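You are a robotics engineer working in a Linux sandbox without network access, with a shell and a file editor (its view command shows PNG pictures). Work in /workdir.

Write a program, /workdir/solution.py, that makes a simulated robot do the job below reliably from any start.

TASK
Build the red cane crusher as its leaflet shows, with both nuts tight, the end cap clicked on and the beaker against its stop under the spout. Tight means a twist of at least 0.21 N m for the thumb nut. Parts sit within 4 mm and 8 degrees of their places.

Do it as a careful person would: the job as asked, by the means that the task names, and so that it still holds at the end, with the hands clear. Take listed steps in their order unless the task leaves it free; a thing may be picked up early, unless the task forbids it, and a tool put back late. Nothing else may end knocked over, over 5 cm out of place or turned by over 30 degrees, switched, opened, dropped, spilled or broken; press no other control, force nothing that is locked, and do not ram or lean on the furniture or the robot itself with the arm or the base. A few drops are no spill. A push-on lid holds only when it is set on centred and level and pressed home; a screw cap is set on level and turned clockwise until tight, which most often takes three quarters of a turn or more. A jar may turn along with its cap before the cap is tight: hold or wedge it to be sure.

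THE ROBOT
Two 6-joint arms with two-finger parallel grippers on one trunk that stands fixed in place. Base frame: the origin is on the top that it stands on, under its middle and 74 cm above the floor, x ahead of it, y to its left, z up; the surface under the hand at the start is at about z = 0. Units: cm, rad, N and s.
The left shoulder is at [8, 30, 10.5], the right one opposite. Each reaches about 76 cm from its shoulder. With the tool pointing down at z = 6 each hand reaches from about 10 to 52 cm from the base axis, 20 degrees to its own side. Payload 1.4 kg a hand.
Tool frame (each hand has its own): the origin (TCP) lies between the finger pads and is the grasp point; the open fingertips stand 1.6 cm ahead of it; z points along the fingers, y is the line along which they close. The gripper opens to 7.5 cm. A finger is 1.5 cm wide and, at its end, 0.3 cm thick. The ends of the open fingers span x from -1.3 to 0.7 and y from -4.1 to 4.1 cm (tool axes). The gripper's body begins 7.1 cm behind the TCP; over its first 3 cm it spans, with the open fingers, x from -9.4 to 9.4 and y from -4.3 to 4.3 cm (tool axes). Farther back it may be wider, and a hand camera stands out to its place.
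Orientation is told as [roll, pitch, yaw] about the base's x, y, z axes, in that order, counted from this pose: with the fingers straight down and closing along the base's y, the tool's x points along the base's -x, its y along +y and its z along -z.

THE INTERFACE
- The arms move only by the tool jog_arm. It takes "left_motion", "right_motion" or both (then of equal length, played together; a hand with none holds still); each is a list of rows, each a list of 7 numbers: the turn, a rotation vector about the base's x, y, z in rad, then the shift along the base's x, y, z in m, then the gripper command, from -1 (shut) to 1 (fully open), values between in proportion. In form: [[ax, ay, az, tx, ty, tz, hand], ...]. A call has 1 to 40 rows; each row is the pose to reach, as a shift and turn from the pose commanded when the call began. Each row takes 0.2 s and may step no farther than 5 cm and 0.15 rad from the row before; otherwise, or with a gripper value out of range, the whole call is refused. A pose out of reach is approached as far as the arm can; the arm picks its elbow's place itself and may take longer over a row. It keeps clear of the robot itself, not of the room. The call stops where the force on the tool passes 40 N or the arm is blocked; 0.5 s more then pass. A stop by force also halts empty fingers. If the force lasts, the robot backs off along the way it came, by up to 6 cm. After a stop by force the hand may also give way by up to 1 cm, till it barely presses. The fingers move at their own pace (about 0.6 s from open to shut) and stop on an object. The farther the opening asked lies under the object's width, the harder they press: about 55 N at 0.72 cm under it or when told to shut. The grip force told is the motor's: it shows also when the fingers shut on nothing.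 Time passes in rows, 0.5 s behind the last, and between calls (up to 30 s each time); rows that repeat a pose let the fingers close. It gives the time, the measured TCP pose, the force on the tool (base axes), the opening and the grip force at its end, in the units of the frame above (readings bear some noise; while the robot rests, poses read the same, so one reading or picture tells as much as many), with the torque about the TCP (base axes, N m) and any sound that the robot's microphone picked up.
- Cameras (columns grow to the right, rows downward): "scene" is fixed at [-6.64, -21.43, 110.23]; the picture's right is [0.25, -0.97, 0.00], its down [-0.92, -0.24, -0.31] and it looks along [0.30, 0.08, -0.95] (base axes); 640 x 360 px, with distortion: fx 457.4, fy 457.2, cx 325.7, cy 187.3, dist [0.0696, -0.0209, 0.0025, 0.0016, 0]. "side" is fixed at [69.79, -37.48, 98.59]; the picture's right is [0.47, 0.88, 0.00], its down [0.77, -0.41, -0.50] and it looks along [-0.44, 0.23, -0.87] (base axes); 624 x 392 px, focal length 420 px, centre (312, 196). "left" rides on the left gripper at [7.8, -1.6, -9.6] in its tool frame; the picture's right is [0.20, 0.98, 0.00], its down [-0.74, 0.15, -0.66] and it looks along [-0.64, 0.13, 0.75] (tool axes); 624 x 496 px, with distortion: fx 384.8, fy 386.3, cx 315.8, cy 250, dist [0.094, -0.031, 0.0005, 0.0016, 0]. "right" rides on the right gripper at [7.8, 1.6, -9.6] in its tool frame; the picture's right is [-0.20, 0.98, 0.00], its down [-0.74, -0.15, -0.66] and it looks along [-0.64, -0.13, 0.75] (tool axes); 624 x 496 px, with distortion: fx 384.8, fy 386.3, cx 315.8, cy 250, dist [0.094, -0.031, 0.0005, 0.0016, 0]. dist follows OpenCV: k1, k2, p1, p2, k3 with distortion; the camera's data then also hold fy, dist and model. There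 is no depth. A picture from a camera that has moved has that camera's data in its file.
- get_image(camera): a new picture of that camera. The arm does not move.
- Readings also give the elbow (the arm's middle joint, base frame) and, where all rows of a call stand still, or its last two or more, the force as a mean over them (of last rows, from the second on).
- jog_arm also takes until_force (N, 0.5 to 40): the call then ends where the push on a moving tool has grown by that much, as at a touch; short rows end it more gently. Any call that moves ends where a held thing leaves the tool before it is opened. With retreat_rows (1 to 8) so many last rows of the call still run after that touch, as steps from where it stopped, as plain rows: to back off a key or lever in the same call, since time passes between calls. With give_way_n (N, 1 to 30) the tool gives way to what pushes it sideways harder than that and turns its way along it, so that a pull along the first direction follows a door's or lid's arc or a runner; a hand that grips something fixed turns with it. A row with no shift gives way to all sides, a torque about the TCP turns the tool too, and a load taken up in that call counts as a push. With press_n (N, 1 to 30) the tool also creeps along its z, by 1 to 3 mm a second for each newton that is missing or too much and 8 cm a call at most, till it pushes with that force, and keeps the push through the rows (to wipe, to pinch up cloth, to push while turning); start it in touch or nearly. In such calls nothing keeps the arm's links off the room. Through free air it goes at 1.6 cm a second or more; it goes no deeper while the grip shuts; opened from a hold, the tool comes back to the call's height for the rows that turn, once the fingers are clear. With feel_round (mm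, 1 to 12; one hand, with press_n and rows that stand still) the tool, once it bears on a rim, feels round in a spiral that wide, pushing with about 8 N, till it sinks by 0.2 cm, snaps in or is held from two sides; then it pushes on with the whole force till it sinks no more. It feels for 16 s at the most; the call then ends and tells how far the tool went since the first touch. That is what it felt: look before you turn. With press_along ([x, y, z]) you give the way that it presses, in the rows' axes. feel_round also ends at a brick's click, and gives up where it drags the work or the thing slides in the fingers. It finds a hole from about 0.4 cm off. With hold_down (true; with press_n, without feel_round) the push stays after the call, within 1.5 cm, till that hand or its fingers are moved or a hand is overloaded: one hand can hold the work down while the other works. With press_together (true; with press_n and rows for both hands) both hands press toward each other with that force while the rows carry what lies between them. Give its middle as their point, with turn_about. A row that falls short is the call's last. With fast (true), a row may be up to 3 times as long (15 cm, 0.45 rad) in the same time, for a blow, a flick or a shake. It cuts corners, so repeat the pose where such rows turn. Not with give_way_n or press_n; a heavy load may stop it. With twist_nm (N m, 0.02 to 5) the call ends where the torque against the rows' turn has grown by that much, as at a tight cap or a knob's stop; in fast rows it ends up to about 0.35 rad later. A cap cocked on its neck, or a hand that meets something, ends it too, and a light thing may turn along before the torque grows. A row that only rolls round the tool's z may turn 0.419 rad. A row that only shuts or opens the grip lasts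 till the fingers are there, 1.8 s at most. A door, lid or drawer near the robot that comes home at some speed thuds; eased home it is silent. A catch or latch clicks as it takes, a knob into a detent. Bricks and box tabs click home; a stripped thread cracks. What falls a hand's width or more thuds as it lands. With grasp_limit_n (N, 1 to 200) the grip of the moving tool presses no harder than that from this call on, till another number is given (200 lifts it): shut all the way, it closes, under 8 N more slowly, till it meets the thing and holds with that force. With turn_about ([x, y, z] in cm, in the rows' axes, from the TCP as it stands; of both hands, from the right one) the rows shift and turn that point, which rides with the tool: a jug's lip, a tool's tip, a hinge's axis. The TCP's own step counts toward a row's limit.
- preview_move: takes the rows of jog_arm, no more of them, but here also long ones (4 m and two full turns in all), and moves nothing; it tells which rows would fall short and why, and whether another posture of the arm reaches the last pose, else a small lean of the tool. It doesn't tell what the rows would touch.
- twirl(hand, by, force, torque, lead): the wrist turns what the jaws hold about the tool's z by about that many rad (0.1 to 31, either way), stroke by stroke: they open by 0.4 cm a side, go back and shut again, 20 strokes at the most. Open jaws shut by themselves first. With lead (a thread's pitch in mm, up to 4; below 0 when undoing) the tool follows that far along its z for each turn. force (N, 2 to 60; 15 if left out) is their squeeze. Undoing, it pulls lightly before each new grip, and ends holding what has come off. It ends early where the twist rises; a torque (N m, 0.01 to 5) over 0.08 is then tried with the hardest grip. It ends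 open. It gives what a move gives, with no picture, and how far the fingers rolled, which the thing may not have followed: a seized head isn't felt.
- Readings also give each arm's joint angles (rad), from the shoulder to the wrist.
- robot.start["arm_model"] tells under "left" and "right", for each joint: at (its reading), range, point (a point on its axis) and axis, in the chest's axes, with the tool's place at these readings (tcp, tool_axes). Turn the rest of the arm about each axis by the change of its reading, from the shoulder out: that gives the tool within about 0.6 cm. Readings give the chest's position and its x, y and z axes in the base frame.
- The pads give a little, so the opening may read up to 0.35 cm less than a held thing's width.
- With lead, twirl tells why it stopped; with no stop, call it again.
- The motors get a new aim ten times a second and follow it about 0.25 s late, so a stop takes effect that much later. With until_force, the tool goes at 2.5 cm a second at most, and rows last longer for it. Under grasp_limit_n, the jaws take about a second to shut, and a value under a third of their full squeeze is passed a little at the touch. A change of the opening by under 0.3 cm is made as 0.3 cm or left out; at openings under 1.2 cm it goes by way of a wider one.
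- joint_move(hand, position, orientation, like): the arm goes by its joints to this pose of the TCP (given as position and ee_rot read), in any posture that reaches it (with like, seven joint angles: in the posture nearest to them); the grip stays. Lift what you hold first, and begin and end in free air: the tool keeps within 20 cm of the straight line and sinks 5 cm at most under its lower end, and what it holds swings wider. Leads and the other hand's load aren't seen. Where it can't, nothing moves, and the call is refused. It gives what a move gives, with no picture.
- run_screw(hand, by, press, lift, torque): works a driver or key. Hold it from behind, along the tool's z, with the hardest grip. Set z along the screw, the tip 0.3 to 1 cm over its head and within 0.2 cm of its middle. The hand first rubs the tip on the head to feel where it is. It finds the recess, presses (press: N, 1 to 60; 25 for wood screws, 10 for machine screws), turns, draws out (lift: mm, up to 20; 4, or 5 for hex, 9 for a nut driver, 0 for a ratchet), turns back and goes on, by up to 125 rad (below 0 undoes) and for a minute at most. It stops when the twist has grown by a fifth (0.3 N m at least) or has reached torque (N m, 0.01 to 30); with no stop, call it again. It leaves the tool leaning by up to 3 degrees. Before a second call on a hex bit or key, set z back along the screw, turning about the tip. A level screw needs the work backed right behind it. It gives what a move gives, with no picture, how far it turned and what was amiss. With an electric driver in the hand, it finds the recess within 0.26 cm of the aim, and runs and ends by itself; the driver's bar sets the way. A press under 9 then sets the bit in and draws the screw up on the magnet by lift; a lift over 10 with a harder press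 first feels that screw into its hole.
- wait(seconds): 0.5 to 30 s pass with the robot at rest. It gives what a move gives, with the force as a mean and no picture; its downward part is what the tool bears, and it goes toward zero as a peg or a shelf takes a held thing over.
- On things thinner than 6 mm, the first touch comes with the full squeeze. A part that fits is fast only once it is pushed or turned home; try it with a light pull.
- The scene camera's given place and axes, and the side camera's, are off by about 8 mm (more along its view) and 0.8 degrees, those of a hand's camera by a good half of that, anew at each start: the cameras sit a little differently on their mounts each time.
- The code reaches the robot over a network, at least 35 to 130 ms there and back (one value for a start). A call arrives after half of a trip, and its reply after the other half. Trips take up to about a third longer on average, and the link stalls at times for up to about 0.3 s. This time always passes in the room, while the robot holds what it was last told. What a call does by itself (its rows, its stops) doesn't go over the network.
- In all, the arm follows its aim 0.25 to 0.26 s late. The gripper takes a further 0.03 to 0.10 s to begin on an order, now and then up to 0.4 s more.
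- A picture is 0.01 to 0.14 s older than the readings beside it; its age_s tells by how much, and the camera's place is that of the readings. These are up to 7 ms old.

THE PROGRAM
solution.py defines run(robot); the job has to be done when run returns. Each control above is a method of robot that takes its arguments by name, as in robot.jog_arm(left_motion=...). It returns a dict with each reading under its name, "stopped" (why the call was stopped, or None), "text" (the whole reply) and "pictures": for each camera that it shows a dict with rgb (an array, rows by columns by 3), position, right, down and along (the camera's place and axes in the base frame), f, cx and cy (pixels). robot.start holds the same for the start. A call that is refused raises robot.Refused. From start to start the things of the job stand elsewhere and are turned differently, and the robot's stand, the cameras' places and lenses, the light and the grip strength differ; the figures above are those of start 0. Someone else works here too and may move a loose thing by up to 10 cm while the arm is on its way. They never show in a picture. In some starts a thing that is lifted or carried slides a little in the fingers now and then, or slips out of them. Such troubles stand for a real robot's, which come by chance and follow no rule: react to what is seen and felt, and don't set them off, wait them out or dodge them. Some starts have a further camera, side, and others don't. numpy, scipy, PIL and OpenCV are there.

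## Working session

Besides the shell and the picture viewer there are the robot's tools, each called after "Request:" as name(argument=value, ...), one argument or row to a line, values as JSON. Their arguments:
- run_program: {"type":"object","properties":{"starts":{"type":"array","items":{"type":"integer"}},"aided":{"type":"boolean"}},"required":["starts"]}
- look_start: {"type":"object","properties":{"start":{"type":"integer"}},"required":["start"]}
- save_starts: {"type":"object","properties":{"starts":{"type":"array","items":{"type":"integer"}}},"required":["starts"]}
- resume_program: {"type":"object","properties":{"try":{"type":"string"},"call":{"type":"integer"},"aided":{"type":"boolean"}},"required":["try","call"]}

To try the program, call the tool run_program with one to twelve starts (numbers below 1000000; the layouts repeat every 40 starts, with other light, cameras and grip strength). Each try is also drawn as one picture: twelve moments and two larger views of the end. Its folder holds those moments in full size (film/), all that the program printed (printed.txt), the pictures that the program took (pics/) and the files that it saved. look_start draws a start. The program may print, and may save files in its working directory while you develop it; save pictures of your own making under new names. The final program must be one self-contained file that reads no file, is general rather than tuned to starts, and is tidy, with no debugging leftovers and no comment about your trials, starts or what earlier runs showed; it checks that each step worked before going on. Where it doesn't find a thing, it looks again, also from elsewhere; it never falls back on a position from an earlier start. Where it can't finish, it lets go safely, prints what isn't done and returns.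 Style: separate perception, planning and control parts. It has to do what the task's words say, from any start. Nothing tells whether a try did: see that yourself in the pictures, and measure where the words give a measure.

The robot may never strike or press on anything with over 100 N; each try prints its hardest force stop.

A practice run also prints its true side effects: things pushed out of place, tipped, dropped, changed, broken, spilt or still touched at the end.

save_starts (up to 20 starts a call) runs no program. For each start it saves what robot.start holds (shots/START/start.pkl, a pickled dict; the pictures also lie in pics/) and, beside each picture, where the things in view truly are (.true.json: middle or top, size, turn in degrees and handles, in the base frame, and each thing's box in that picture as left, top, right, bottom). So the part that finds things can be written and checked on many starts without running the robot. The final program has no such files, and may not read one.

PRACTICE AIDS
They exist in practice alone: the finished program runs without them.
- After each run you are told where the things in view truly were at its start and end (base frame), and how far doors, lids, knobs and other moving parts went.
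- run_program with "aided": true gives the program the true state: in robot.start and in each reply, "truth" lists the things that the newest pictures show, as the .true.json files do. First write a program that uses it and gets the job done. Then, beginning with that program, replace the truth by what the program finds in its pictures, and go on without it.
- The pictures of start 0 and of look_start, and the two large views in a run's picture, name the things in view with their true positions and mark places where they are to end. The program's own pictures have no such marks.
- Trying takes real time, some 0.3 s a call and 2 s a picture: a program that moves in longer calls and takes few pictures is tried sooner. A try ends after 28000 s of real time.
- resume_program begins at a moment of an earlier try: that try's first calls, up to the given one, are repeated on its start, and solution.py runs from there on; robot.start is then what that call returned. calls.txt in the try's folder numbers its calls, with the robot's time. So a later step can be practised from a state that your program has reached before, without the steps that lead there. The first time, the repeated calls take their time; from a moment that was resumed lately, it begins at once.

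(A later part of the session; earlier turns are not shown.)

```bash
cd /workdir; cat src/f_find.py
```

```text
# ======================================================================================================================
# Perception: finding things on the table
# ======================================================================================================================

TINTS = ("red", "brass", "grey", "black", "odd", "pale", "ribbed", "plumb")


def ramp(values, low, high):
    return np.clip((values - low) / (high - low), 0, 1)


def disc(radius):
    return cv2.getStructuringElement(cv2.MORPH_ELLIPSE, (2 * int(round(radius)) + 1,) * 2)


class Chart:
    """A grid over a part of the table."""

    def __init__(self, xs, ys, pitch):
        self.low, self.pitch = np.array([xs[0], ys[0]], float), pitch
        axes = [np.arange(*span, pitch) for span in (xs, ys)]
        self.places = lattice(*axes).reshape(len(axes[0]), -1, 2)

    def points(self, z):
        return np.dstack([self.places, np.full(self.places.shape[:2], z)])

    def read(self, values, points):
        cells = (np.reshape(points, (-1, np.shape(points)[-1]))[:, :2] - self.low) / self.pitch
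        return ndimage.map_coordinates(values, cells.T, order=1, mode="nearest").reshape(np.shape(points)[:-1])

    def peaks(self, values, least, apart):
        """Places and values of the peaks, the highest first."""
        top = (values >= cv2.dilate(values, disc(apart / self.pitch))) & (values > least)
        order = np.argsort(-values[top])
        return list(zip(self.places[top][order], values[top][order]))


def wood_hues(pictures):
    """For each hand, the warmth and the reddishness of the table's wood in its pictures."""
    points, found = Chart((10, 44), (-50, 60), 1.5).points(0.5).reshape(-1, 3), {}
    for picture in pictures:
        pixels = picture.project(points[picture.shows(points)])[0]
        if len(pixels):
            found.setdefault(picture.hand, []).append(sample(picture.hues(), pixels[None])[0, :, :2])
    return tuple(tuple(np.median(np.concatenate(found.get(hand) or found[OTHER[hand]]), 0)) for hand in HANDS)


@functools.lru_cache(10)
def tints_of(picture, wood):
    """How much (0 to 255) each pixel has of each of the tints, and last whether it is clear of the robot."""
    warmth, red, light = cv2.split(picture.hues() - np.float32([*wood[HANDS.index(picture.hand)], 0]))
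    small = np.clip(cv2.resize(light, None, fx=0.25, fy=0.25) * 45, 0, 255).astype(np.uint8)
    shade = cv2.resize(cv2.medianBlur(small, 31), tuple(picture.size)) / np.float32(45) - light
    ridges = picture.ridges()[BORDER:-BORDER, BORDER:-BORDER]
    down = -picture.frame.world()[2, :3]
    away = (np.dstack(np.meshgrid(*map(np.arange, picture.size))) - picture.centre) * down[2] - picture.focal * down[:2]
    angle = 2 * np.arctan2(away[..., 1], away[..., 0], dtype=np.float32)
    plumb = cv2.dilate(-ridges[..., 0] * np.cos(angle) - ridges[..., 1] * np.sin(angle), disc(2))
    ribs = cv2.magnitude(*cv2.split(cv2.blur(ridges, (17, 17))))
    tints = [ramp(red, 0.17, 0.32), ramp(-red, 0.07, 0.22), ramp(-warmth, 0.17, 0.33),
             ramp(shade, 0.1, 0.45) * ramp(-warmth, 0.05, 0.22), ramp(cv2.magnitude(warmth, 1.5 * red), 0.18, 0.3),
             ramp(-warmth, -0.12, 0.18), ramp(ribs, 0.25, 0.5), ramp(plumb, 0.3, 0.9), np.ones_like(red)]
    clear = picture.clear_of_robot()
    return np.array([(tint * clear).astype(np.uint8) for tint in tints])


def cover(kind, wood, at, picture, reach=0, step=2):
    """For each shift in a picture, by how much a part's silhouette takes in more of its tint than the ring round it
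    does, weighed like an edge of the ring's length."""
    hulls = [picture.project(carry(at, corners))[0] / step for corners in kind.hulls]
    low = np.concatenate(hulls).min(0) - 8 / step
    size = np.minimum(np.concatenate(hulls).max(0) + 8 / step - low, 400).astype(int) + 1
    inside = np.zeros(size[::-1], np.uint8)
    for pixels in hulls:
        cv2.fillConvexPoly(inside, cv2.convexHull(np.int32(8 * (pixels - low))), 1, shift=3)
    ring = cv2.dilate(inside, disc(6 / step)) - cv2.dilate(inside, disc(1 / step))
    *tints, clear = (cv2.warpAffine(tints_of(picture, wood)[k], np.c_[np.eye(2) / step, reach - low], size + 2 * reach)
                     for k in [TINTS.index(tint) for tint in kind.signs[:2]] + [-1])
    (own, area), (near, rim) = ([cv2.matchTemplate(layer, zone, cv2.TM_CCORR) / 255 for layer in (np.max(tints, 0), clear)]
                                for zone in (inside, ring))
    return (own / (area + 5) - near / (rim + 5)) * rim * np.float32(step ** 2 / 25)


def overview(pictures, wood, chart, levels, screens=(), asides=0.0):
    """The mean tints that the pictures show at the chart's points on each level, and how well these are seen. Where a
    level's aside is not zero, a tint has to show so far to the left and to the right of a point."""
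    sums = np.zeros((len(levels), *chart.places.shape[:2], len(TINTS) + 1), np.float32)
    for picture in pictures:
        eye = picture.eye()
        for level_sums, (z, aside) in zip(sums, np.broadcast(levels, asides)):
            rays = chart.points(z) - eye
            near = rays @ picture.frame.world()[:3, 2] > 0.65 * norm(rays)
            rays = rays[near]
            pixels = picture.project([eye + rays + step * unit(np.cross(rays, Z)) for step in {-aside, aside}])[0]
            weights = np.all((pixels > 2) & (pixels < picture.size - 3), (0, 2)) * np.minimum(1, 34 / norm(rays)) ** 2.5
            weights *= ramp(-unit(rays)[:, 2], 0.2, 0.6)
            weights[weights > 0] *= unhidden(eye + rays[weights > 0], eye, screens)
            columns, rows = np.clip(np.round(pixels).astype(int), 0, picture.size - 1).T
            level_sums[near] += tints_of(picture, wood)[:, rows, columns].min(-1).T * (weights[:, None] / 255)
    return dict(zip(TINTS, np.moveaxis(sums[..., :-1] / (sums[..., -1:] + 0.03), -1, 0))), sums[..., -1]


def find_rectangle(chart, values, half, angles, xs, ys, band=2.0):
    """The best fit, and its pose, of a rectangle whose values are higher than those round it, with its middle within
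    the given spans."""
    count = int((np.hypot(*half) + band) / chart.pitch)
    offsets, best = lattice(*[np.arange(-count, count + 1) * chart.pitch] * 2), (-1.0, None)
    allowed = np.all((chart.places > (xs[0], ys[0])) & (chart.places < (xs[1], ys[1])), -1)
    for angle in angles:
        beyond = (np.abs(offsets @ rot_about(Z, angle)[:2, :2]) - half).max(1).reshape(2 * count + 1, -1)
        inside, rim = (beyond < 0) & (beyond > -2 * band), (beyond > 0) & (beyond < band)
        kernel = (inside / inside.sum() - rim / rim.sum()).astype(np.float32)
        fit = cv2.filter2D(values, -1, kernel, borderType=cv2.BORDER_REPLICATE)[allowed]
        if fit.max() > best[0]:
            best = fit.max(), pose((*chart.places[allowed][fit.argmax()], 0)) @ spin(angle)
    return best


def find_tray(pictures):
    """The pose of the base's red tray on the table, roughly and but for half a turn."""
    chart = Chart((6, 52), (-36, 46), 0.5)
    tints, seen = overview(pictures, wood_hues(pictures), chart, [8.3])
    redness = (tints["red"][0] - 0.3) * ramp(seen[0], 0, 0.3)
    fit, at = find_rectangle(chart, redness, (10.5, 4.5), np.arange(0, 180, 3) * DEG, (10, 46), (-32, 42), 2.5)
    if fit < 0.15:
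        raise Trouble("the crusher's base is not to be seen")
    return at


def find_base(pictures):
    """The base's pose, as far as roughly calibrated pictures tell it."""
    tray = find_tray(pictures)

    def turned(angle):
        return Frame(tray @ spin(angle) @ pose((0, -3.2, 0)), doubt(DEG, 1.0))

    def fit(frame):
        found = [Outline(picture, BASE.shape, frame).scores(20) for picture in best]
        return sum(scores.max() for scores, _ in found) / (1 + sum(weight for _, weight in found))

    best = sorted(pictures, key=lambda picture: -Outline(picture, BASE.shape, turned(0)).share)[:6]
    angle = max(np.add.outer((0, 180), np.arange(-8, 9, 2)).ravel() * DEG, key=lambda a: fit(turned(a)))
    frame = max((turned(angle + more * DEG) for more in (-1, 0, 1)), key=fit)
    if fit(frame) < 0.25:
        raise Trouble("the crusher's base is not to be seen")
    return frame.at


@dataclass(eq=False)
class Part:
    kind: Kind
    frame: Frame
    seat: Seat = None

    def solids(self):
        return [solid.moved(self.frame.world()) for solid in self.kind.shape.rough]

    def screens(self):
        """Its solids that surely hide what lies behind them."""
        at = self.frame.world()
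        return [solid.moved(at) for solid in self.kind.shape.fine if solid.half.max() > 0.5 and solid.half.min() > 0.2]

    def middle(self):
        return carry(self.frame.world(), self.kind.shape.middle)

    def sit(self, seat, base, spread=1.0):
        """Makes the part ride in a seat of the base, turned about its axis as it is."""
        at = pose(seat.place) @ spin(yaw_of(inverse(base.frame.at) @ self.frame.world()))
        cov = doubt(np.array([2 * spread, 2 * spread, 3]) * DEG, np.array([0.15, 0.15, 0.3]) * spread)
        self.frame, self.seat = Frame(at, cov, base.frame), seat

    def loosen(self, at):
        self.frame, self.seat = Frame(at, doubt(3 * DEG, 0.2)), None


@dataclass(eq=False)
class Scene:
    """What stands on the table. `boards` and `stands` hold shapes with their frames."""
    base: Part = None
    wood: tuple = None
    boards: list = field(default_factory=list)
    stands: list = field(default_factory=list)
    clutter: list = field(default_factory=list)
    parts: list = field(default_factory=list)

    def things(self, without):
        return [part for part in [self.base] + self.parts if part and part not in without]

    def fixtures(self):
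        return self.clutter + [s.moved(frame.at) for shape, frame in self.boards + self.stands for s in shape.rough]

    def solids(self, without=()):
        return self.fixtures() + [s for part in self.things(without) for s in part.solids()]

    def screens(self, without=()):
        """The solids that surely hide what lies behind them."""
        return ([s.moved(frame.at) for shape, frame in self.stands for s in shape.rough[:1] + shape.rough[2:]]
                + [s.moved(frame.at) for shape, frame in self.boards for s in shape.fine[1:]]
                + [s for part in self.things(without) for s in part.screens()])

    def fitted(self, seat):
        return next((part for part in self.parts if part.seat is seat), None)

    def loose(self, kind):
        return [part for part in self.parts if part.kind is kind and not part.seat]

    def missing(self):
        return [kind for kind, count in COUNTS.items() if sum(part.kind is kind for part in self.parts) < count]

    def walls(self):
        """The tall solids that stay where they are."""
        return [solid for solid in self.solids(self.parts) + TRUNK[:-1] if solid.at[2, 3] + solid.half[2] > 3.2]

    def is_open(self, point, in_nook):
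        """Whether a point lies clear of the walls and before the leaflets, or else in the nook behind one."""
        for _, frame in self.stands:
            x, y, _ = carry(inverse(frame.at), point)
            if abs(y) < 22 and (x > 0 if abs(yaw_of(frame.at)) < 1 else x < (7 if in_nook else 18)):
                return False
        return min(solid.distance(point) for solid in self.walls()) > 0.5

    def floors(self, below):
        """The boxes, lower than a height, on whose tops parts may lie."""
        boxes = [solid.moved(frame.at) for shape, frame in self.boards for solid in shape.rough if not solid.round]
        boxes += [shape.rough[1].moved(frame.at) for shape, frame in self.stands] + self.base.solids()[:3:2]
        boxes += [part.solids()[0] for part in self.parts if part.kind is PLATE]
        return [box for box in boxes if box.at[2, 3] + box.half[2] < below]

    def ground(self, points, below=2.5):
        """The heights of the surfaces under points."""
        heights = np.zeros(np.shape(points)[:-1])
        for box in self.floors(below):
            over = np.all(np.abs(carry(inverse(box.at), points)[..., :2]) < box.half[:2], -1)
            heights = np.maximum(heights, over * (box.at[2, 3] + box.half[2]))
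        return heights

    def levels(self, point, within, below=2.5):
        """The heights of the surfaces near a point."""
        around = heading(np.arange(24) * np.pi / 12) * np.linspace(0, within, 5)[:, None, None]
        return np.unique(self.ground(point + around.reshape(-1, 3), below).round(2))


def grounded(scene, kind, at):
    """A part's pose, set on the level under it if it nearly stands there."""
    if abs(at[2, 2]) > np.cos(4.5 * DEG):
        at = turn_about(carry(at, kind.shape.middle), rot_onto(at[:3, 2], np.sign(at[2, 2]) * Z)) @ at
    corners = carry(at, kind.corners)
    lowest = corners[corners[:, 2] < corners[:, 2].min() + 0.05].mean(0)
    gap = min(corners[:, 2].min() - scene.levels(lowest, 6.0 if kind is PLATE else 1.5, lowest[2] + 0.5), key=abs)
    return shifted(at, -gap * Z) if abs(gap) < 0.35 else at


def best_views(pictures, point, size, count, screens):
    """The pictures that show a place best."""
    probes = point + size * np.r_[np.eye(3)[:2], -np.eye(3)[:2], [0 * Z]]

    def merit(picture):
        seen = picture.shows(probes)
        seen[seen] = unhidden(probes[seen], picture.eye(), screens)
        return seen.mean() ** 2 / norm(picture.eye() - point) * min(1.0, 0.3 + unit(picture.eye() - point)[2])

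    merits = {picture: merit(picture) for picture in pictures if picture.faces(point, size)}
    return [picture for picture in sorted(merits, key=merits.get, reverse=True) if merits[picture] > 0.003][:count]


def find_fixtures(scene, pictures):
    """Adds the two boards, the three leaflet stands and other large things to the scene."""
    y = scene.base.frame.at[1, 3]
    chart, screens = Chart((-6, 72), (y - 85, y + 95), 0.5), scene.screens()
    tints, seen = overview(pictures, scene.wood, chart, [0.0, BOARD_TOP], screens)

    def placed(shape, starts, span):
        views = best_views(pictures, carry(starts[0], shape.middle), 12, 10, ())
        shifts = lattice(*[np.arange(-half, half + 0.1, 0.15) for half in span], [0])
        at = max((seek(shape, start @ spin(turn), views[:6], shifts, screens) for start in starts
                  for turn in np.arange(-3, 3.1) * DEG), key=lambda found: found[0])[1]
        at = max((seek(shape, at @ spin(turn), views, shifts[norm(shifts) < 1], screens)
                  for turn in np.arange(-1, 1.1, 0.5) * DEG), key=lambda found: found[0])[1]
        return refine(shape, at, views, screens, doubt([1e-4, 1e-4, 0.03], [1, 1, 0.01]), (3, 3, 3, 2.5, 2))[1:]

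    pale = np.minimum(tints["pale"][1], 0.6) * (1 - tints["red"][1]) + 0.5 * tints["red"][1]
    for side, shape in BOARDS.items():
        spans = [(y + middle * side - 3.5, y + middle * side + 3.5) for middle in (31, 25, 37)]
        starts = [find_rectangle(chart, pale, (14, 14), np.arange(-21, 22, 1.5) * DEG, (16, 38), ys)[1] for ys in spans]
        fit, frame = placed(shape, starts, (1, 1))
        if fit > 0.3:
            scene.boards.append((shape, frame))
    odd, grey = (cv2.morphologyEx(tints[tint][0], cv2.MORPH_OPEN, disc(1.5 / chart.pitch)) for tint in ("odd", "grey"))
    wall = np.maximum.accumulate(grey * (chart.places[..., 0] > 42), 0)
    for turn, middle, inner in ((0, y + 9, y + 9), (np.pi, y + 56, y + 48), (np.pi, y - 38, y - 32)):
        at = find_rectangle(chart, wall, (4, 11), np.arange(-12, 13) * DEG, (46, 60), (inner - 1, inner + 1), 1.5)[1]
        at = at @ pose((-4, middle - inner, 0))
        fit, frame = 0.0, None
        for back in (0, 3, -3, 6):
            if fit < 0.42:
                starts = [at @ pose((back + (17.2 if turn else 0), along, 0)) @ spin(turn) for along in (0, -4, 4)]
                fit, frame = max(placed(STAND, starts, (1.5, 2.2)), (fit, frame), key=lambda found: found[0])
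        scene.stands.append((STAND, frame))
        if fit < 0.3:
            scene.clutter.append(block((-0.5, 18), (-27, 27), (0, 27)).moved(at))
    known = scene.solids() + TRUNK
    far = (np.abs(chart.places[..., 1] - y) > 50) & (seen[0] > 0.1)
    far &= np.min([solid.distance(chart.points(0.1)) for solid in known], 0) > 2
    large = cv2.morphologyEx(np.uint8((odd > 0.6) & far & (chart.places[..., 0] < 44)), cv2.MORPH_OPEN, disc(8))
    for outline in cv2.findContours(large, cv2.RETR_EXTERNAL, cv2.CHAIN_APPROX_SIMPLE)[0]:
        centre, size, angle = cv2.minAreaRect(np.float32(outline[:, 0, ::-1] * chart.pitch + chart.low))
        at = pose((*centre, 0)) @ spin(angle * DEG)
        scene.clutter += [Solid(at, np.r_[np.array(size) / 2 + rim, top], False) for rim, top in ((0, 9), (3, 1.5))]


def guesses(scene, kind, spot, upright):
    """Poses in which a kind may lie at a spot, each with the shifts over which to seek it."""
    below = spot[2] + 0.3 if kind.shape.size < 3 else 2.5
    for tilt in kind.rests:
        flat = tilt % 180 == 0
        if upright == (flat and kind.fold != 1):
            axes = rot_about(X, tilt * DEG)
            extent = norm(((kind.corners - kind.shape.middle) @ axes.T)[:, :2]).max()
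            span = 1.0 if extent < 1.8 else 1.6 if extent < 3.9 else 4.5
            steps = np.arange(-span, span + 0.01, 0.1 if span < 1.5 else 0.16)
            shifts = lattice(steps, steps, [0] if upright else scene.levels(spot, extent, below))
            if upright:
                shifts[:, 2] = scene.ground(spot + shifts, below)
            level = shifts[:, 2].mean()
            count = 1 if upright else int(9 * extent ** 0.85 * (1 if flat else min(1, abs(tilt) / 60)))
            for angle, own in lattice(np.arange(count) * 2 * np.pi / count, np.arange(3 if kind.fold > 1 else 1)):
                turned = rot_about(Z, angle) @ axes @ rot_about(Z, own * 10 * DEG)
                yield tilt, kind.resting(turned, spot, level), shifts - level * Z


def polish(shape, at, pictures, screens, bonus):
    """A better pose near a rough one, sought by turning the shape about one axis after the other."""
    shifts, step = lattice(*[np.arange(-0.6, 0.61, 0.1)] * 3), min(0.7 / shape.size, 0.2)
    for axis, turns in ((Z, (-1, 0, 1)), (None, (-2, -1, 0, 1, 2)), (Z, (-0.5, 0, 0.5))):
        axis = unit(np.cross(Z, at[:3, 2] + 0.01 * X)) if axis is None else axis
        turned = [turn_about(carry(at, shape.middle), rot(axis * turn * step)) @ at for turn in turns]
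        at = max((seek(shape, each, pictures, shifts, screens, bonus) for each in turned), key=lambda f: f[0])[1]
    return at


@dataclass(order=True)
class Match:
    """A part that may lie somewhere: the evidence for it, and how well it agrees with the pictures."""
    evidence: float = -np.inf
    fit: float = 0.0
    part: Part = field(default=None, compare=False)


def judge(scene, kind, at, views, screens, cov):
    """A kind's match with views, settled from a rough pose."""
    weight, fit, frame = refine(kind.shape, at, views, screens, cov, (3, 3, 2.5, 2))
    tinted = sum(cover(kind, scene.wood, frame.at, picture, 1).max() for picture in views)
    return Match((fit - 0.4) * weight + 0.7 * tinted, fit + 0.7 * tinted / (weight + 20), Part(kind, frame))


def identify(scene, pictures, spot, kinds, upright):
    """The best match of the kinds, upright or else, with what lies at a spot."""
    screens = [solid for solid in scene.screens() if solid.distance(spot) < 22]
    views = best_views(pictures, spot, 2.0, 5, screens)
    bonuses = {kind: functools.partial(cover, kind, scene.wood) for kind in kinds}
    tried = [(*seek(kind.shape, at, views[:3 if kind.shape.size < 3 else 2], shifts, screens, bonuses[kind]), kind, tilt)
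             for kind in kinds if len(views) > 1 for tilt, at, shifts in guesses(scene, kind, spot, upright)]
    cov = doubt(3 * DEG, [0.4, 0.4, 0.1]) if upright else doubt(6 * DEG, 0.4)
    chosen, best = [], Match()
    for _, at, kind, tilt in sorted(tried, key=lambda entry: -entry[0]):
        if len(chosen) < (3 if upright else 5) and chosen.count((kind, tilt)) < 2:
            chosen.append((kind, tilt))
            if not upright:
                at = polish(kind.shape, at, views[:3], screens, bonuses[kind])
            best = max(best, judge(scene, kind, at, views, screens, cov))
    if not upright and best.part and best.part.kind in ROLLS:
        either_way = best.part.frame.at @ turn_about(4.45 * Z, rot_about(X, np.array([0, np.pi])))
        best = max(judge(scene, kind, at, views, screens, cov) for kind in kinds if kind in ROLLS for at in either_way)
    return best


def sign_maps(scene, pictures, chart, on_crusher):
    """Maps of the signs of parts, each as (sign, levels, values on them, least value of a peak, distance of peaks).
    Beside the tints, the signs are the ribs of a lying roll and the plumb sides of a thin sleeve or a thick roll."""
    plain = [0.9, 2.3, 3.3, 4.2] + [8.8, 17.9] * on_crusher
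    levels, asides = np.array([(z, 0) for z in plain] + [(3, 0.94), (5.5, 0.94), (8, 0.94), (9.3, 0.59), (10.7, 0.59),
                                                         (3.7, 2.1), (6.3, 2.1)]).T
    tints, seen = overview(pictures, scene.wood, chart, levels, scene.screens(scene.parts), asides)
    tints = {tint: values * ramp(seen, 0, 0.8) for tint, values in tints.items()}

    def blurred(values, blur):
        return cv2.GaussianBlur(values, (0, 0), blur / chart.pitch)

    def opened(values, radius):
        return cv2.morphologyEx(values, cv2.MORPH_OPEN, disc(radius / chart.pitch))

    searches = [("brass", [0, 1], 0.1, 0.5), ("black", [0, 1], 0.15, 0.7), ("red", [1], 0.25, 2.0), ("grey", [1, 2], 0.18, 0.9)]
    searches += [(tint, [k], 0.25, 0.5) for tint in ("brass", "black") for k in (4, 5)] * on_crusher
    for tint, picked, least, blur in searches:
        maps = [blurred(values, blur) for values in tints[tint][picked]]
        yield tint, levels[picked], [each - 0.9 * opened(each, min(5 * blur, 7.0)) for each in maps], least, 3 * blur
    yield "ribbed", [2.5] * 2, [blurred(opened(blurred(each, 0.5), 1.2), 0.7) for each in tints["ribbed"][2:4]], 0.15, 3.0
    sleeve, shaft, body = (blurred(each.mean(0), 0.18) for each in np.split(tints["plumb"][-7:], (3, 5)))
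    yield "thin", [5.5], [sleeve], 0.42, 2.0
    yield "thick", [5.5], [np.sqrt(shaft * body)], 0.38, 3.0


def by_a_foot(point):
    """Whether a point lies where the bolts of an arm's foot may pass for parts."""
    return min(solid.distance(point * [1, 1, 0]) for solid in FOOT_PLATES) < 2


def spots_in(scene, pictures, xs, ys, on_crusher=False):
    """Places that show a sign of a part, the clearest first, as (sign, point)."""
    chart, spots = Chart(xs, ys, 0.33), []
    for sign, levels, maps, least, apart in sign_maps(scene, pictures, chart, on_crusher):
        for place, value in chart.peaks(np.max(maps, 0), least, apart):
            point = np.r_[place, levels[np.argmax([chart.read(values, place) for values in maps])]]
            if scene.is_open(point, sign != "grey") and point[2] - scene.ground(point, point[2]) < 6.1:
                if sign == "red":
                    zone = [(middle - 8, middle + 8) for middle in place]
                    point[:2] = find_rectangle(chart, maps[0], (10, 3), np.arange(0, 180, 10) * DEG, *zone)[1][:2, 3]
                by_foot = sign != "brass" and by_a_foot(point)
                spots.append((value * {"brass": 2.0, "ribbed": 0.8}.get(sign, 1.0) * (0.3 if by_foot else 1), sign, point))
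    return [spot[1:] for spot in sorted(spots, key=lambda spot: -spot[0])]


def kinds_at(scene, sign, spot):
    """The missing kinds that may lie at a spot which no known part takes up."""
    if any(solid.distance(spot) < 0.9 for part in scene.parts for solid in part.solids()):
        return []
    return [kind for kind in scene.missing() if sign in kind.signs]


def has_room(scene, part):
    """Whether such a part is missing, and nothing known stands where it does."""
    inside = carry(part.frame.at, part.kind.balls[:, :3])
    return (part.kind in scene.missing() and inside[:, 2].min() > 0 and scene.is_open(part.middle(), True)
            and all(solid.distance(inside).min() > -0.1 for solid in scene.walls() + scene.floors(2.5))
            and all(solid.distance(part.middle()) > 0.5 for other in scene.parts for solid in other.solids()))


def accept(scene, match, fit, evidence):
    """Adds a match's part to the scene if it is good enough and has room there."""
    part = match.part
    if match.fit > fit and match.evidence > evidence and has_room(scene, part):
        part.frame = Frame(grounded(scene, part.kind, part.frame.at), doubt(3 * DEG, 0.2))
        scene.parts.append(part)
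        log("ok", part.kind.name, part.middle(), round(match.evidence), match.fit, round(np.arccos(0.999999 * part.frame.at[2, 2]) / DEG))
        return True
    return False


def find_plain_parts(scene, pictures, xs, ys, on_crusher=False):
    """Adds the missing parts that pictures of a zone show beyond doubt. Returns the spots at which others may lie."""
    spots = spots_in(scene, pictures, xs, ys, on_crusher)
    for sign, spot in spots[:80]:
        kinds = kinds_at(scene, sign, spot)
        if kinds and sign != "ribbed":
            match = identify(scene, pictures, spot, kinds, sign != "red")
            accept(scene, match, 0.62 if sign in ("thin", "thick") else 0.72, 70)
    return spots
```

```bash
cd /workdir; cat src/g_track.py src/j_hands.py src/j_scout.py
```

```text
# ======================================================================================================================
# Perception: following the work
# ======================================================================================================================

def find_nearby(part, picture, screens, span, lying):
    """How well a picture shows a part, lying or in the air, within a span of its place, and its frame there."""
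    shape, at, picture.frame.cov = part.kind.shape, part.frame.world(), None
    flat = lying and abs(at[2, 2]) > 0.997
    cov = doubt(np.array([1, 1, 5] if flat else [4, 4, 5]) * DEG, (0.4, 0.4, 0.15 if lying else 0.4))
    plane = np.eye(3) if lying else picture.frame.at[:3, :3]

    def settled(start, within):
        steps = np.arange(-within, within + 0.01, 0.06)
        start = seek(shape, start, [picture], lattice(steps, steps, [0]) @ plane.T, screens)[1]
        return refine(shape, start, [picture], screens, cov, (3, 3, 3, 2.5, 2, 1.6))[1:]

    best = settled(at, span)
    if best[0] < (0.45 if lying else 0.7) and shape.size > 4:
        for shift in lattice(*[(-0.55, 0, 0.55)] * 3) * span * [1, 1, 0.4 if lying else 1]:
            fit, frame = settled(shifted(at, shift), 0.18)
            best = (fit, frame) if fit > best[0] + 0.05 else best
    return best


def find_in_hand(part, picture, mount):
    """Fits a held part's pose to its hand's picture; it may have slid and swung between the pads. Tells how well the
    two then agree."""
    shape, before, pads = part.kind.shape, part.frame.at, inverse(mount)
    part.frame.parent, kept, picture.frame.cov = picture.frame, picture.frame.cov, None

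    def settled(start, reaches):
        part.frame.at = start
        for some in (reaches, (2.5, 2, 1.6)):
            outlines = [Outline(picture, shape, part.frame)]
            settle(outlines, {part.frame: start}, some, keep=False)
        return agreement(outlines)[0], part.frame.at

    fit, at = settled(before, (2.5,))
    if fit < 0.75:
        fit, at = max((fit + 0.05, at), settled(before, (6, 3, 3)), key=lambda found: found[0])
    if fit < 0.6:
        steps, camera = np.arange(-1.0, 1.01, 0.1), picture.frame.at
        shifts = lattice(steps, [0], steps) @ (camera @ pads)[:3, :3].T
        swings = [turn_about(carry(pads, 0.7 * Z), rot_about(pads[:3, 1], angle)) for angle in np.arange(-45, 46, 3) * DEG]
        found = sorted((seek(shape, camera @ swing @ before, [picture], shifts) for swing in swings), key=lambda f: -f[0])
        for _, start in found[:4]:
            other_fit, other = settled(inverse(camera) @ start, (3, 3))
            if other_fit > max(fit + 0.1, 0.5):
                fit, at = other_fit, other
    part.frame.at, picture.frame.cov = at, kept
    log("hold", round(fit, 2), step_between(mount @ before, mount @ at) * [57, 57, 57, 1, 1, 1])
    return fit


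def find_crusher(scene, pictures, held=None):
    """Settles the cameras, the crusher with its parts and a held part on pictures. Tells for each part how well it
    agrees with them, and how much of its edges they show; for the base, it tells that of the whole crusher."""
    scene.base.frame.cov = doubt(np.array([0.02, 0.02, 0.3]) * DEG, (0.1, 0.1, 0.01))
    crusher, loose = [scene.base] + [part for part in scene.parts if part.seat], [held] if held else []
    priors = {each.frame: each.frame.at for each in pictures + crusher + loose}
    for picture in pictures:
        picture.frame.cov = doubt(0.5 * DEG, 0.2)

    def outlines_of(thing):
        screens = scene.screens([thing]) + [s for part in loose if part is not thing for s in part.screens()]
        return [Outline(picture, thing.kind.shape, thing.frame, screens) for picture in pictures]

    whole = [base.take_in(parts) for base, *parts in zip(*map(outlines_of, crusher))]
    settle(whole + sum(map(outlines_of, loose), []), priors, (14, 5), keep=False)
    outlines = {thing: outlines_of(thing) for thing in crusher + loose}
    settle(sum(outlines.values(), []), priors, (5, 3, 3, 2.5, 2, 1.6), keep=False)
    found = {thing: agreement(each) for thing, each in outlines.items()}
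    found[scene.base] = agreement(sum((outlines[thing] for thing in crusher), []))
    log("measure", *[f"{p.hand[0]} %.2f/%d" % agreement([outlines[t][k] for t in crusher]) for k, p in enumerate(pictures)], *[f"held {o.picture.hand[0]} %.2f/%d" % agreement([o]) for t in loose for o in outlines[t]], "bias", *[step_between(priors[p.frame], p.frame.at) * [57, 57, 57, 1, 1, 1] for p in pictures])
    snap(sum(outlines.values(), []), (crusher + loose)[-1])
    return found


def find_turn(scene, part, pictures):
    """Finds how far a seated part is turned about its axis."""
    screens = scene.screens([part])

    def evidence(turn):
        frame = Frame(pose(part.seat.place) @ spin(turn), None, scene.base.frame)
        found = [Outline(picture, part.kind.shape, frame, screens).scores(3) for picture in pictures]
        return sum(scores.max() - 0.25 * weight for scores, weight in found)

    part.frame.at = pose(part.seat.place) @ spin(max(np.arange(-180, 180, 2) * DEG, key=evidence))


def find_in_seat(scene, part, pictures):
    """The pose, in the base's frame, in which pictures show a part in or before its seat; None if they do not."""
    shape, base, screens = part.kind.shape, scene.base.frame, scene.screens([part])
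    for other, (fit, weight) in find_crusher(scene, pictures).items():
        if other.kind is CRANK and fit < 0.45 and weight > 30:
            find_turn(scene, other, pictures)
            find_crusher(scene, pictures)
    for picture in pictures:
        picture.frame.cov = doubt(0.05 * DEG, 0.02)
    shifts = np.outer(np.arange(-0.3, 1.8, 0.05), base.at[:3, :3] @ part.seat.out)
    start = seek(shape, part.frame.world(), pictures, shifts, screens)[1]
    weight, fit, frame = refine(shape, start, pictures, screens, doubt(3 * DEG, 0.2), (3, 3, 2.5, 2))
    at = inverse(base.at) @ frame.at
    log("VERIFY", part.kind.name, fit, weight, at[:3, 3] - part.seat.place, at[:2, 2] / DEG, yaw_of(at) / DEG)
    return at if fit > 0.42 and weight > 20 else None


def sits_well(seat, at):
    """Whether a part in a pose, told in the base's frame, sits in a seat."""
    along, across = seat.offset(at)
    return along < 0.33 and across < 0.33 and at[2, 2] > np.cos(6.5 * DEG)


def find_base_again(scene, pictures):
    """Finds the base, if it was moved, in pictures from high up."""
    starts, level = [scene.base.frame.at], doubt([1e-4, 1e-4, 0.1], [2, 2, 0.01])
    with contextlib.suppress(Trouble):
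        starts.append(find_base(pictures))
    found = [refine(BASE.shape, start, pictures, (), level, (20, 20, 10, 5, 3, 3, 3, 2.5, 2))
             for start in starts]
    _, fit, frame = max(found, key=lambda each: each[1])
    log("BASE", [each[1] for each in found], step_between(scene.base.frame.at, frame.at) * [57, 57, 57, 1, 1, 1])
    if fit > 0.35:
        scene.base.frame.at = frame.at


PARK = np.array([-1.1, -0.3, 1.25, 1.4, 1.57, 0.0])
FREE = 2.3


class Hands:
    """Moves the hands among the things on the table, and takes and lets go of parts."""

    def __init__(self, robot):
        self.drive, self.rng = Driver(robot), np.random.default_rng(0)
        self.arms, self.scene, self.held = self.drive.arms, Scene(), {}
        self.unseen, self.floor = [block((43, 90), (-100, 100), (0, 27.5))], 19.0
        self.last_seen = None

    def holds(self, hand):
        """Whether there is something between the fingers."""
        drive = self.drive
        return drive.readings[f"{hand}_grip_force"] > 4 and drive.opening(hand) > drive.asked[hand] + 0.08

    def forget(self, part):
        """Takes a part off the scene, to be sought round where it was."""
        self.scene.parts.remove(part)
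        self.last_seen = part.kind, part.middle()

    def in_tool(self, hand):
        """The held part's pose in the tool frame."""
        return self.arms[hand].mount() @ self.held[hand].frame.at

    def riding(self, hand, *openings):
        balls = [hand_balls(hand, opening) for opening in openings or [self.drive.opening(hand)]]
        if hand in self.held:
            own = self.held[hand].kind.balls
            balls.append(np.c_[carry(self.in_tool(hand), own[:, :3]), own[:, 3]])
        return np.concatenate(balls)

    def balls(self, hand, q=None):
        return self.arms[hand].balls(self.drive.joints(hand) if q is None else q, self.riding(hand))

    def space(self, hand, *openings, without=()):
        return Space(self.arms[hand], self.riding(hand, *openings), self.scene.solids(without) + self.unseen,
                     self.balls(OTHER[hand]), self.floor)

    def park(self, hand):
        if travel_between(self.drive.joints(hand), PARK) > 0.1:
            self.go(hand, PARK, tidy=False)

    def make_room(self, hand, postures):
        """Parks the other arm if it stands near any of the postures."""
        near = Space(self.arms[hand], self.riding(hand), [], self.balls(OTHER[hand]), floor=-99)
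        alone = Space(self.arms[hand], self.riding(hand), [], floor=-99)
        if np.any(near.clearance(postures, 3.0) < alone.clearance(postures, 3.0) - 0.01):
            self.park(OTHER[hand])

    def go(self, hand, goal, opening=None, tidy=True):
        """Takes an arm to a posture, clear of everything; the fingers change their opening in free air."""
        drive, start = self.drive, self.drive.joints(hand)
        if tidy:
            self.make_room(hand, start + (goal - start) * np.linspace(0.2, 1, 9)[:, None])
        openings = [drive.opening(hand)] + [opening] * (opening is not None)
        space, wide = self.space(hand), self.space(hand, *openings)
        unfound = {kind for kind in self.scene.missing() if kind.shape.size > 3}
        laden = hand in self.held and travel_between(start, goal) > 0.6 and unfound <= {self.held[hand].kind}
        if not laden and wide.line_is_free(start, goal, np.clip(wide.clearance([start, goal]).min() - 0.05, 0.8, FREE)):
            drive.follow(hand, [start, goal], opening=opening)
            return
        out = space.way_out(start, 1.0, self.rng)
        out += wide.way_out(out[-1], FREE, self.rng)[1:]
        into = wide.way_out(goal, FREE, self.rng)[::-1]
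        try:
            between = laden and wide.low_way(out[-1], into[0], self.rng) or wide.path(out[-1], into[0], self.rng)
        except Trouble:
            if not tidy:
                raise
            self.park(OTHER[hand])
            between = self.space(hand, *openings).path(out[-1], into[0], self.rng)
        drive.follow(hand, out, 7.0)
        drive.follow(hand, between, 14.0 if drive.load[hand] > 0.1 else 20.0, opening)
        drive.follow(hand, into, 7.0)

    def withdraw(self, hand, gap=1.5):
        self.drive.follow(hand, self.space(hand).way_out(self.drive.joints(hand), gap, self.rng), 7.0)

    def approach(self, hand, part, grip, grasp):
        """The opening, and the step back from a grasp, with which the fingers best get round a part."""
        arm, best = self.arms[hand], (-np.inf,)
        up = unit(Z - grasp[:3, 1] * grasp[2, 1])
        backs = [rot_about(grasp[:3, 1], turn) @ unit(share * up - (1 - share) * grasp[:3, 2]) * length
                 for share, turn in ((0, 0), (0.5, 0), (1, 0), (0, 0.5), (0, -0.5)) for length in (5.0, 3.5, 2.5)]
        steps = np.array([0, 0.15, 0.3, 0.5, 0.75, 1])[:, None, None] * backs
        q = arm.joints_for(shifted(grasp, steps)).reshape(-1, 6)
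        for more in (2.0, 1.3, 0.8, 0.5):
            opening = min(grip.width + more, FULL_OPENING)
            space = Space(arm, hand_balls(hand, opening), self.scene.solids())
            gaps = space.clearance(q, 1.5, SLOPE).reshape(6, -1)
            merits = 3 * np.minimum(gaps.min(0), 0.6) + np.minimum(gaps, 0.9).mean(0) + gaps[-1] + 0.1 * norm(backs)
            merits += 0.1 * more - 0.01 * np.arange(len(backs))
            if merits.max() > best[0]:
                best = merits.max(), gaps[:, merits.argmax()].min(), opening, backs[merits.argmax()]
        if best[1] < -GRAZE - 0.1:
            raise Trouble(f"no room for the fingers round the {part.kind.name}")
        return best[2:]

    def close_on(self, hand, part, grip):
        """Shuts the fingers on a part, which from then on rides with the hand's camera."""
        drive, kind = self.drive, part.kind
        drive.fingers(hand, max(grip.width - grip.slack - (0.45 if kind is BEAKER else 1.0), 0))
        log("closed", kind.name, round(drive.opening(hand) - grip.width, 2), drive.readings[f"{hand}_grip_force"])
        if not -0.45 - grip.slack < drive.opening(hand) - grip.width < 0.2:
            drive.fingers(hand, min(max(grip.width, drive.opening(hand)) + 1.0, FULL_OPENING))
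            raise Missed(f"the fingers did not get the {kind.name}")
        held = inverse(drive.tool(hand)) @ part.frame.world()
        point, axis = carry(held, grip.point), held[:3, 2]
        square = rot_onto(axis, axis if grip.slack else unit(axis * [1, 0, 1]))
        held = shifted(turn_about(point, square) @ held, -point[1] * Y)
        mount = self.arms[hand].mount()
        turn = np.kron(np.eye(2), mount[:3, :3])
        cov = doubt(np.array([0.7, 2, 0.7]) * DEG, (0.12, 0.05, 0.12))
        cov[:3, :3] += np.outer(axis, axis) * (4 * DEG) ** 2 * (kind.fold > 0)
        part.frame = Frame(inverse(mount) @ held, turn.T @ cov @ turn, Frame(drive.tool(hand) @ mount, None))
        self.scene.parts.remove(part)
        self.held[hand] = part

    def let_go(self, hand, more=0.7):
        """Opens the fingers a little; the part stays where it is."""
        part, at = self.held[hand], self.drive.tool(hand) @ self.in_tool(hand)
        self.drive.relax(hand)
        self.drive.fingers(hand, min(self.drive.opening(hand) + 0.1 + more, FULL_OPENING))
        del self.held[hand]
        part.loosen(at)
        self.scene.parts.append(part)
        return part


def cells(xs, ys, z=2.0):
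    """Points over a part of the table, but for the robot's feet."""
    points = Chart(xs, ys, 3.0).points(z).reshape(-1, 3)
    return points[np.min([norm(points[:, :2] - foot) for foot in ((0, 0), (6, 30), (6, -30))], 0) > 6]


class Scout(Hands):
    """Looks round with the hands' cameras till it knows where everything is."""

    def look(self, hand, *wishes, tries=300):
        """Takes pictures for wishes, each told as points, number of views, distances and earlier pictures."""
        if hand in self.held:
            return []
        space, lens, pictures = self.space(hand), self.drive.lenses[hand], []
        views = [q for points, count, distances, earlier in wishes
                 for q in plan_views(space, lens, points, count, distances, self.rng, self.scene.screens(), earlier, tries)]
        for q in in_short_order(self.drive.joints(hand), views):
            with contextlib.suppress(Trouble):
                self.go(hand, q, FULL_OPENING)
                pictures.append(self.drive.picture(hand))
        return pictures

    def survey(self):
        """Calibrates the arms and finds the base, the fixtures and the parts."""
        for hand in HANDS:
            across = heading(np.pi / 2 - SIDE[hand] * self.drive.joints(hand)[0])
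            self.drive.reach(hand, nudged(self.drive.tool(hand), np.r_[-0.45 * across, -2, 0, 13]), 10.0)
        pictures, scene = [], self.scene
        for turn in range(3):
            try:
                self.sweep(pictures, ("right", "left") if turn % 2 == 0 else ("left", "right"))
                calibration = self.calibrate(pictures)
                break
            except Trouble:
                if turn == 2:
                    raise
        find_fixtures(scene, pictures)
        self.unseen, spots = [], find_plain_parts(scene, pictures, *self.table())
        level = [part for part in scene.parts if part.kind is not GEAR and abs(part.frame.at[2, 2]) > 0.9999]
        calibration.anchor([scene.base] + level, (3, 3, 2.5, 2, 1.6))
        self.examine(spots, pictures)
        if scene.missing():
            self.search(*self.table(), pictures)

    def sweep(self, pictures, order):
        """Adds pictures from high up, by each hand in turn, of the base, the leaflet and that hand's side."""
        self.park(order[1])
        pictures += self.look(order[0], (cells((18, 42), (-25, 36), 8.0), 4, (36, 55), ()))
        x, y = find_tray(pictures)[:2, 3]
        leaflet = np.array([(50 + z / 2, y + along, z) for along in range(-4, 30, 5) for z in (3, 10, 17, 24)])
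        for hand in order:
            count, side = (14, (y - 2, y + 61)) if hand == "left" else (11, (y - 56, y + 12))
            self.park(OTHER[hand])
            pictures += self.look(hand, (cells((x - 7, x + 7), (y - 8, y + 8), 8.0), 4, (24, 48), ()),
                                  (leaflet, 4, (26, 55), ()), (cells((5, 57), side), count, (26, 48), pictures), tries=500)

    def calibrate(self, pictures):
        calibration = Calibration(self.arms, pictures)
        for picture in pictures:
            postures = {picture.hand: self.arms[picture.hand].true_joints(picture.read), OTHER[picture.hand]: PARK}
            picture.place_robot([self.arms[h].balls(q, hand_balls(h, FULL_OPENING)) for h, q in postures.items()])
        base = Part(BASE, Frame(find_base(pictures), None))
        calibration.anchor([base], (20, 10, 5, 3, 3, 3, 3, 3, 3, 2.5, 2.5, 2))
        self.scene.base, self.scene.wood = base, wood_hues(pictures)
        for picture in pictures:
            picture.frame.cov = None
        return calibration

    def beware(self, spots=None):
        """Keeps the hands over whatever may stand unseen, anywhere or at the given spots."""
        tall = ({*ROLLS} & {*self.scene.missing()} if spots is None
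                else any(sign == "thick" and kinds_at(self.scene, sign, spot) for sign, spot in spots))
        self.floor = 15.0 if tall else 8.0

    def close_views(self, spot, pictures, count):
        """Adds to the pictures till so many show a spot from near by; returns those that do."""
        screens, near = self.scene.screens(), self.floor + 8
        points = spot + np.r_[2.5 * heading(np.arange(5) * 2 * np.pi / 5), [Z]]

        def good():
            return [picture for picture in pictures if norm(picture.eye() - spot) < near + 12
                    and picture.shows(points, 15).mean() > 0.8 and unhidden(points, picture.eye(), screens).mean() > 0.6]

        for hand, enough in zip(sorted(HANDS, key=lambda h: -SIDE[h] * spot[1]), (count, 2)):
            if len(good()) < enough:
                if norm(self.drive.balls(OTHER[hand])[0] - spot).min() < 25:
                    self.park(OTHER[hand])
                pictures += self.look(hand, (points, count - len(good()), (near, near + 10), good()), tries=150)
        return good()

    def inspect(self, spot, kinds, pictures, count=3):
        """Finds out from close views which of the kinds lies at a spot."""
        views = self.close_views(spot, pictures, count)
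        views += [picture for picture in best_views(pictures, spot, 2.0, 3, self.scene.screens()) if picture not in views]
        match = identify(self.scene, views, spot, kinds, True)
        if match.fit < 0.85:
            match = max(match, identify(self.scene, views, spot, kinds, False))
        log("inspect", spot, len(pictures), len(views), match.part and match.part.kind.name, match.evidence, match.fit)
        return match

    def examine(self, spots, pictures, most=20):
        """Inspects spots at which missing parts may lie; the doubtful ones last and twice."""
        scene, tried, doubtful = self.scene, [], []
        for sign, spot in spots:
            self.beware(spots)
            kinds = [kind for kind in kinds_at(scene, sign, spot)
                     if all(norm(spot - at) > 1.6 or kind not in those for at, those in tried)]
            if kinds and len(tried) < most:
                tried.append((spot, kinds))
                match = self.inspect(spot, kinds, pictures)
                if match.fit > 0.6:
                    large = match.part.kind.shape.size > 4
                    if not (accept(scene, match, 0.86, 130 if large else 60) or accept(scene, match, 0.7, 145 + 30 * large)):
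                        doubtful.append(match)
        for match in sorted(doubtful, reverse=True):
            if has_room(scene, match.part) and not by_a_foot(match.part.middle()):
                kinds = [kind for kind in scene.missing() if match.part.kind.signs[0] in kind.signs]
                accept(scene, self.inspect(match.part.middle(), kinds, pictures, 5), 0.68, 60)
        self.floor = 0.0

    def search(self, xs, ys, pictures, on_crusher=False):
        """Looks over a zone afresh for the missing parts."""
        self.beware()
        points = cells(xs, ys)
        for hand in HANDS:
            mine = points[SIDE[hand] * (points[:, 1] - self.scene.base.frame.at[1, 3] / 2) > -4]
            if len(mine) > len(points) / 4:
                self.park(OTHER[hand])
                pictures += self.look(hand, (mine, min(4 + len(mine) // 40, 12), (25, 42), pictures))
        self.examine(find_plain_parts(self.scene, pictures, xs, ys, on_crusher), pictures)

    def retrieve(self, needed):
        """Seeks a lost part where it was last known and round there; a kind that is needed, all over the table."""
        scene, pictures = self.scene, []
        if self.last_seen:
            (kind, (x, y, _)), self.last_seen = self.last_seen, None
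            self.examine([(kind.signs[0], np.r_[x, y, scene.ground(np.r_[x, y, 0]) + 1.2])], pictures)
            if kind in scene.missing():
                self.search((max(x - 15, 0), x + 15), (y - 15, y + 15), pictures, True)
            if kind in scene.missing():
                self.search(*self.table(), pictures, True)
        elif not scene.loose(needed):
            self.search(*self.table(), pictures, True)

    def view(self, thing, distances, count=2):
        """Fresh pictures of a thing, by the nearer hand if it is free."""
        middle, pictures = thing.middle(), []
        points = middle + 1.15 * (carry(thing.frame.world(), thing.kind.corners[::3]) - middle)
        for hand in sorted(HANDS, key=lambda each: -SIDE[each] * middle[1]):
            if len(pictures) < count and hand not in self.held:
                self.park(OTHER[hand])
                pictures += self.look(hand, (points, count, distances, ()), tries=150)
        return pictures

    def check_base(self):
        """Looks whether the base stands where it did, and finds it if it does not."""
        base, before = self.scene.base, self.scene.base.frame.at
        pictures = self.view(base, (30, 45))
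        if pictures and find_crusher(self.scene, pictures)[base][0] < 0.42:
            base.frame.at = before
            find_base_again(self.scene, self.view(base, (38, 52), 5))

    def table(self):
        """The spans of x and y in which parts may lie."""
        return (3, 60), self.scene.base.frame.at[1, 3] + np.array([-58, 62])
```

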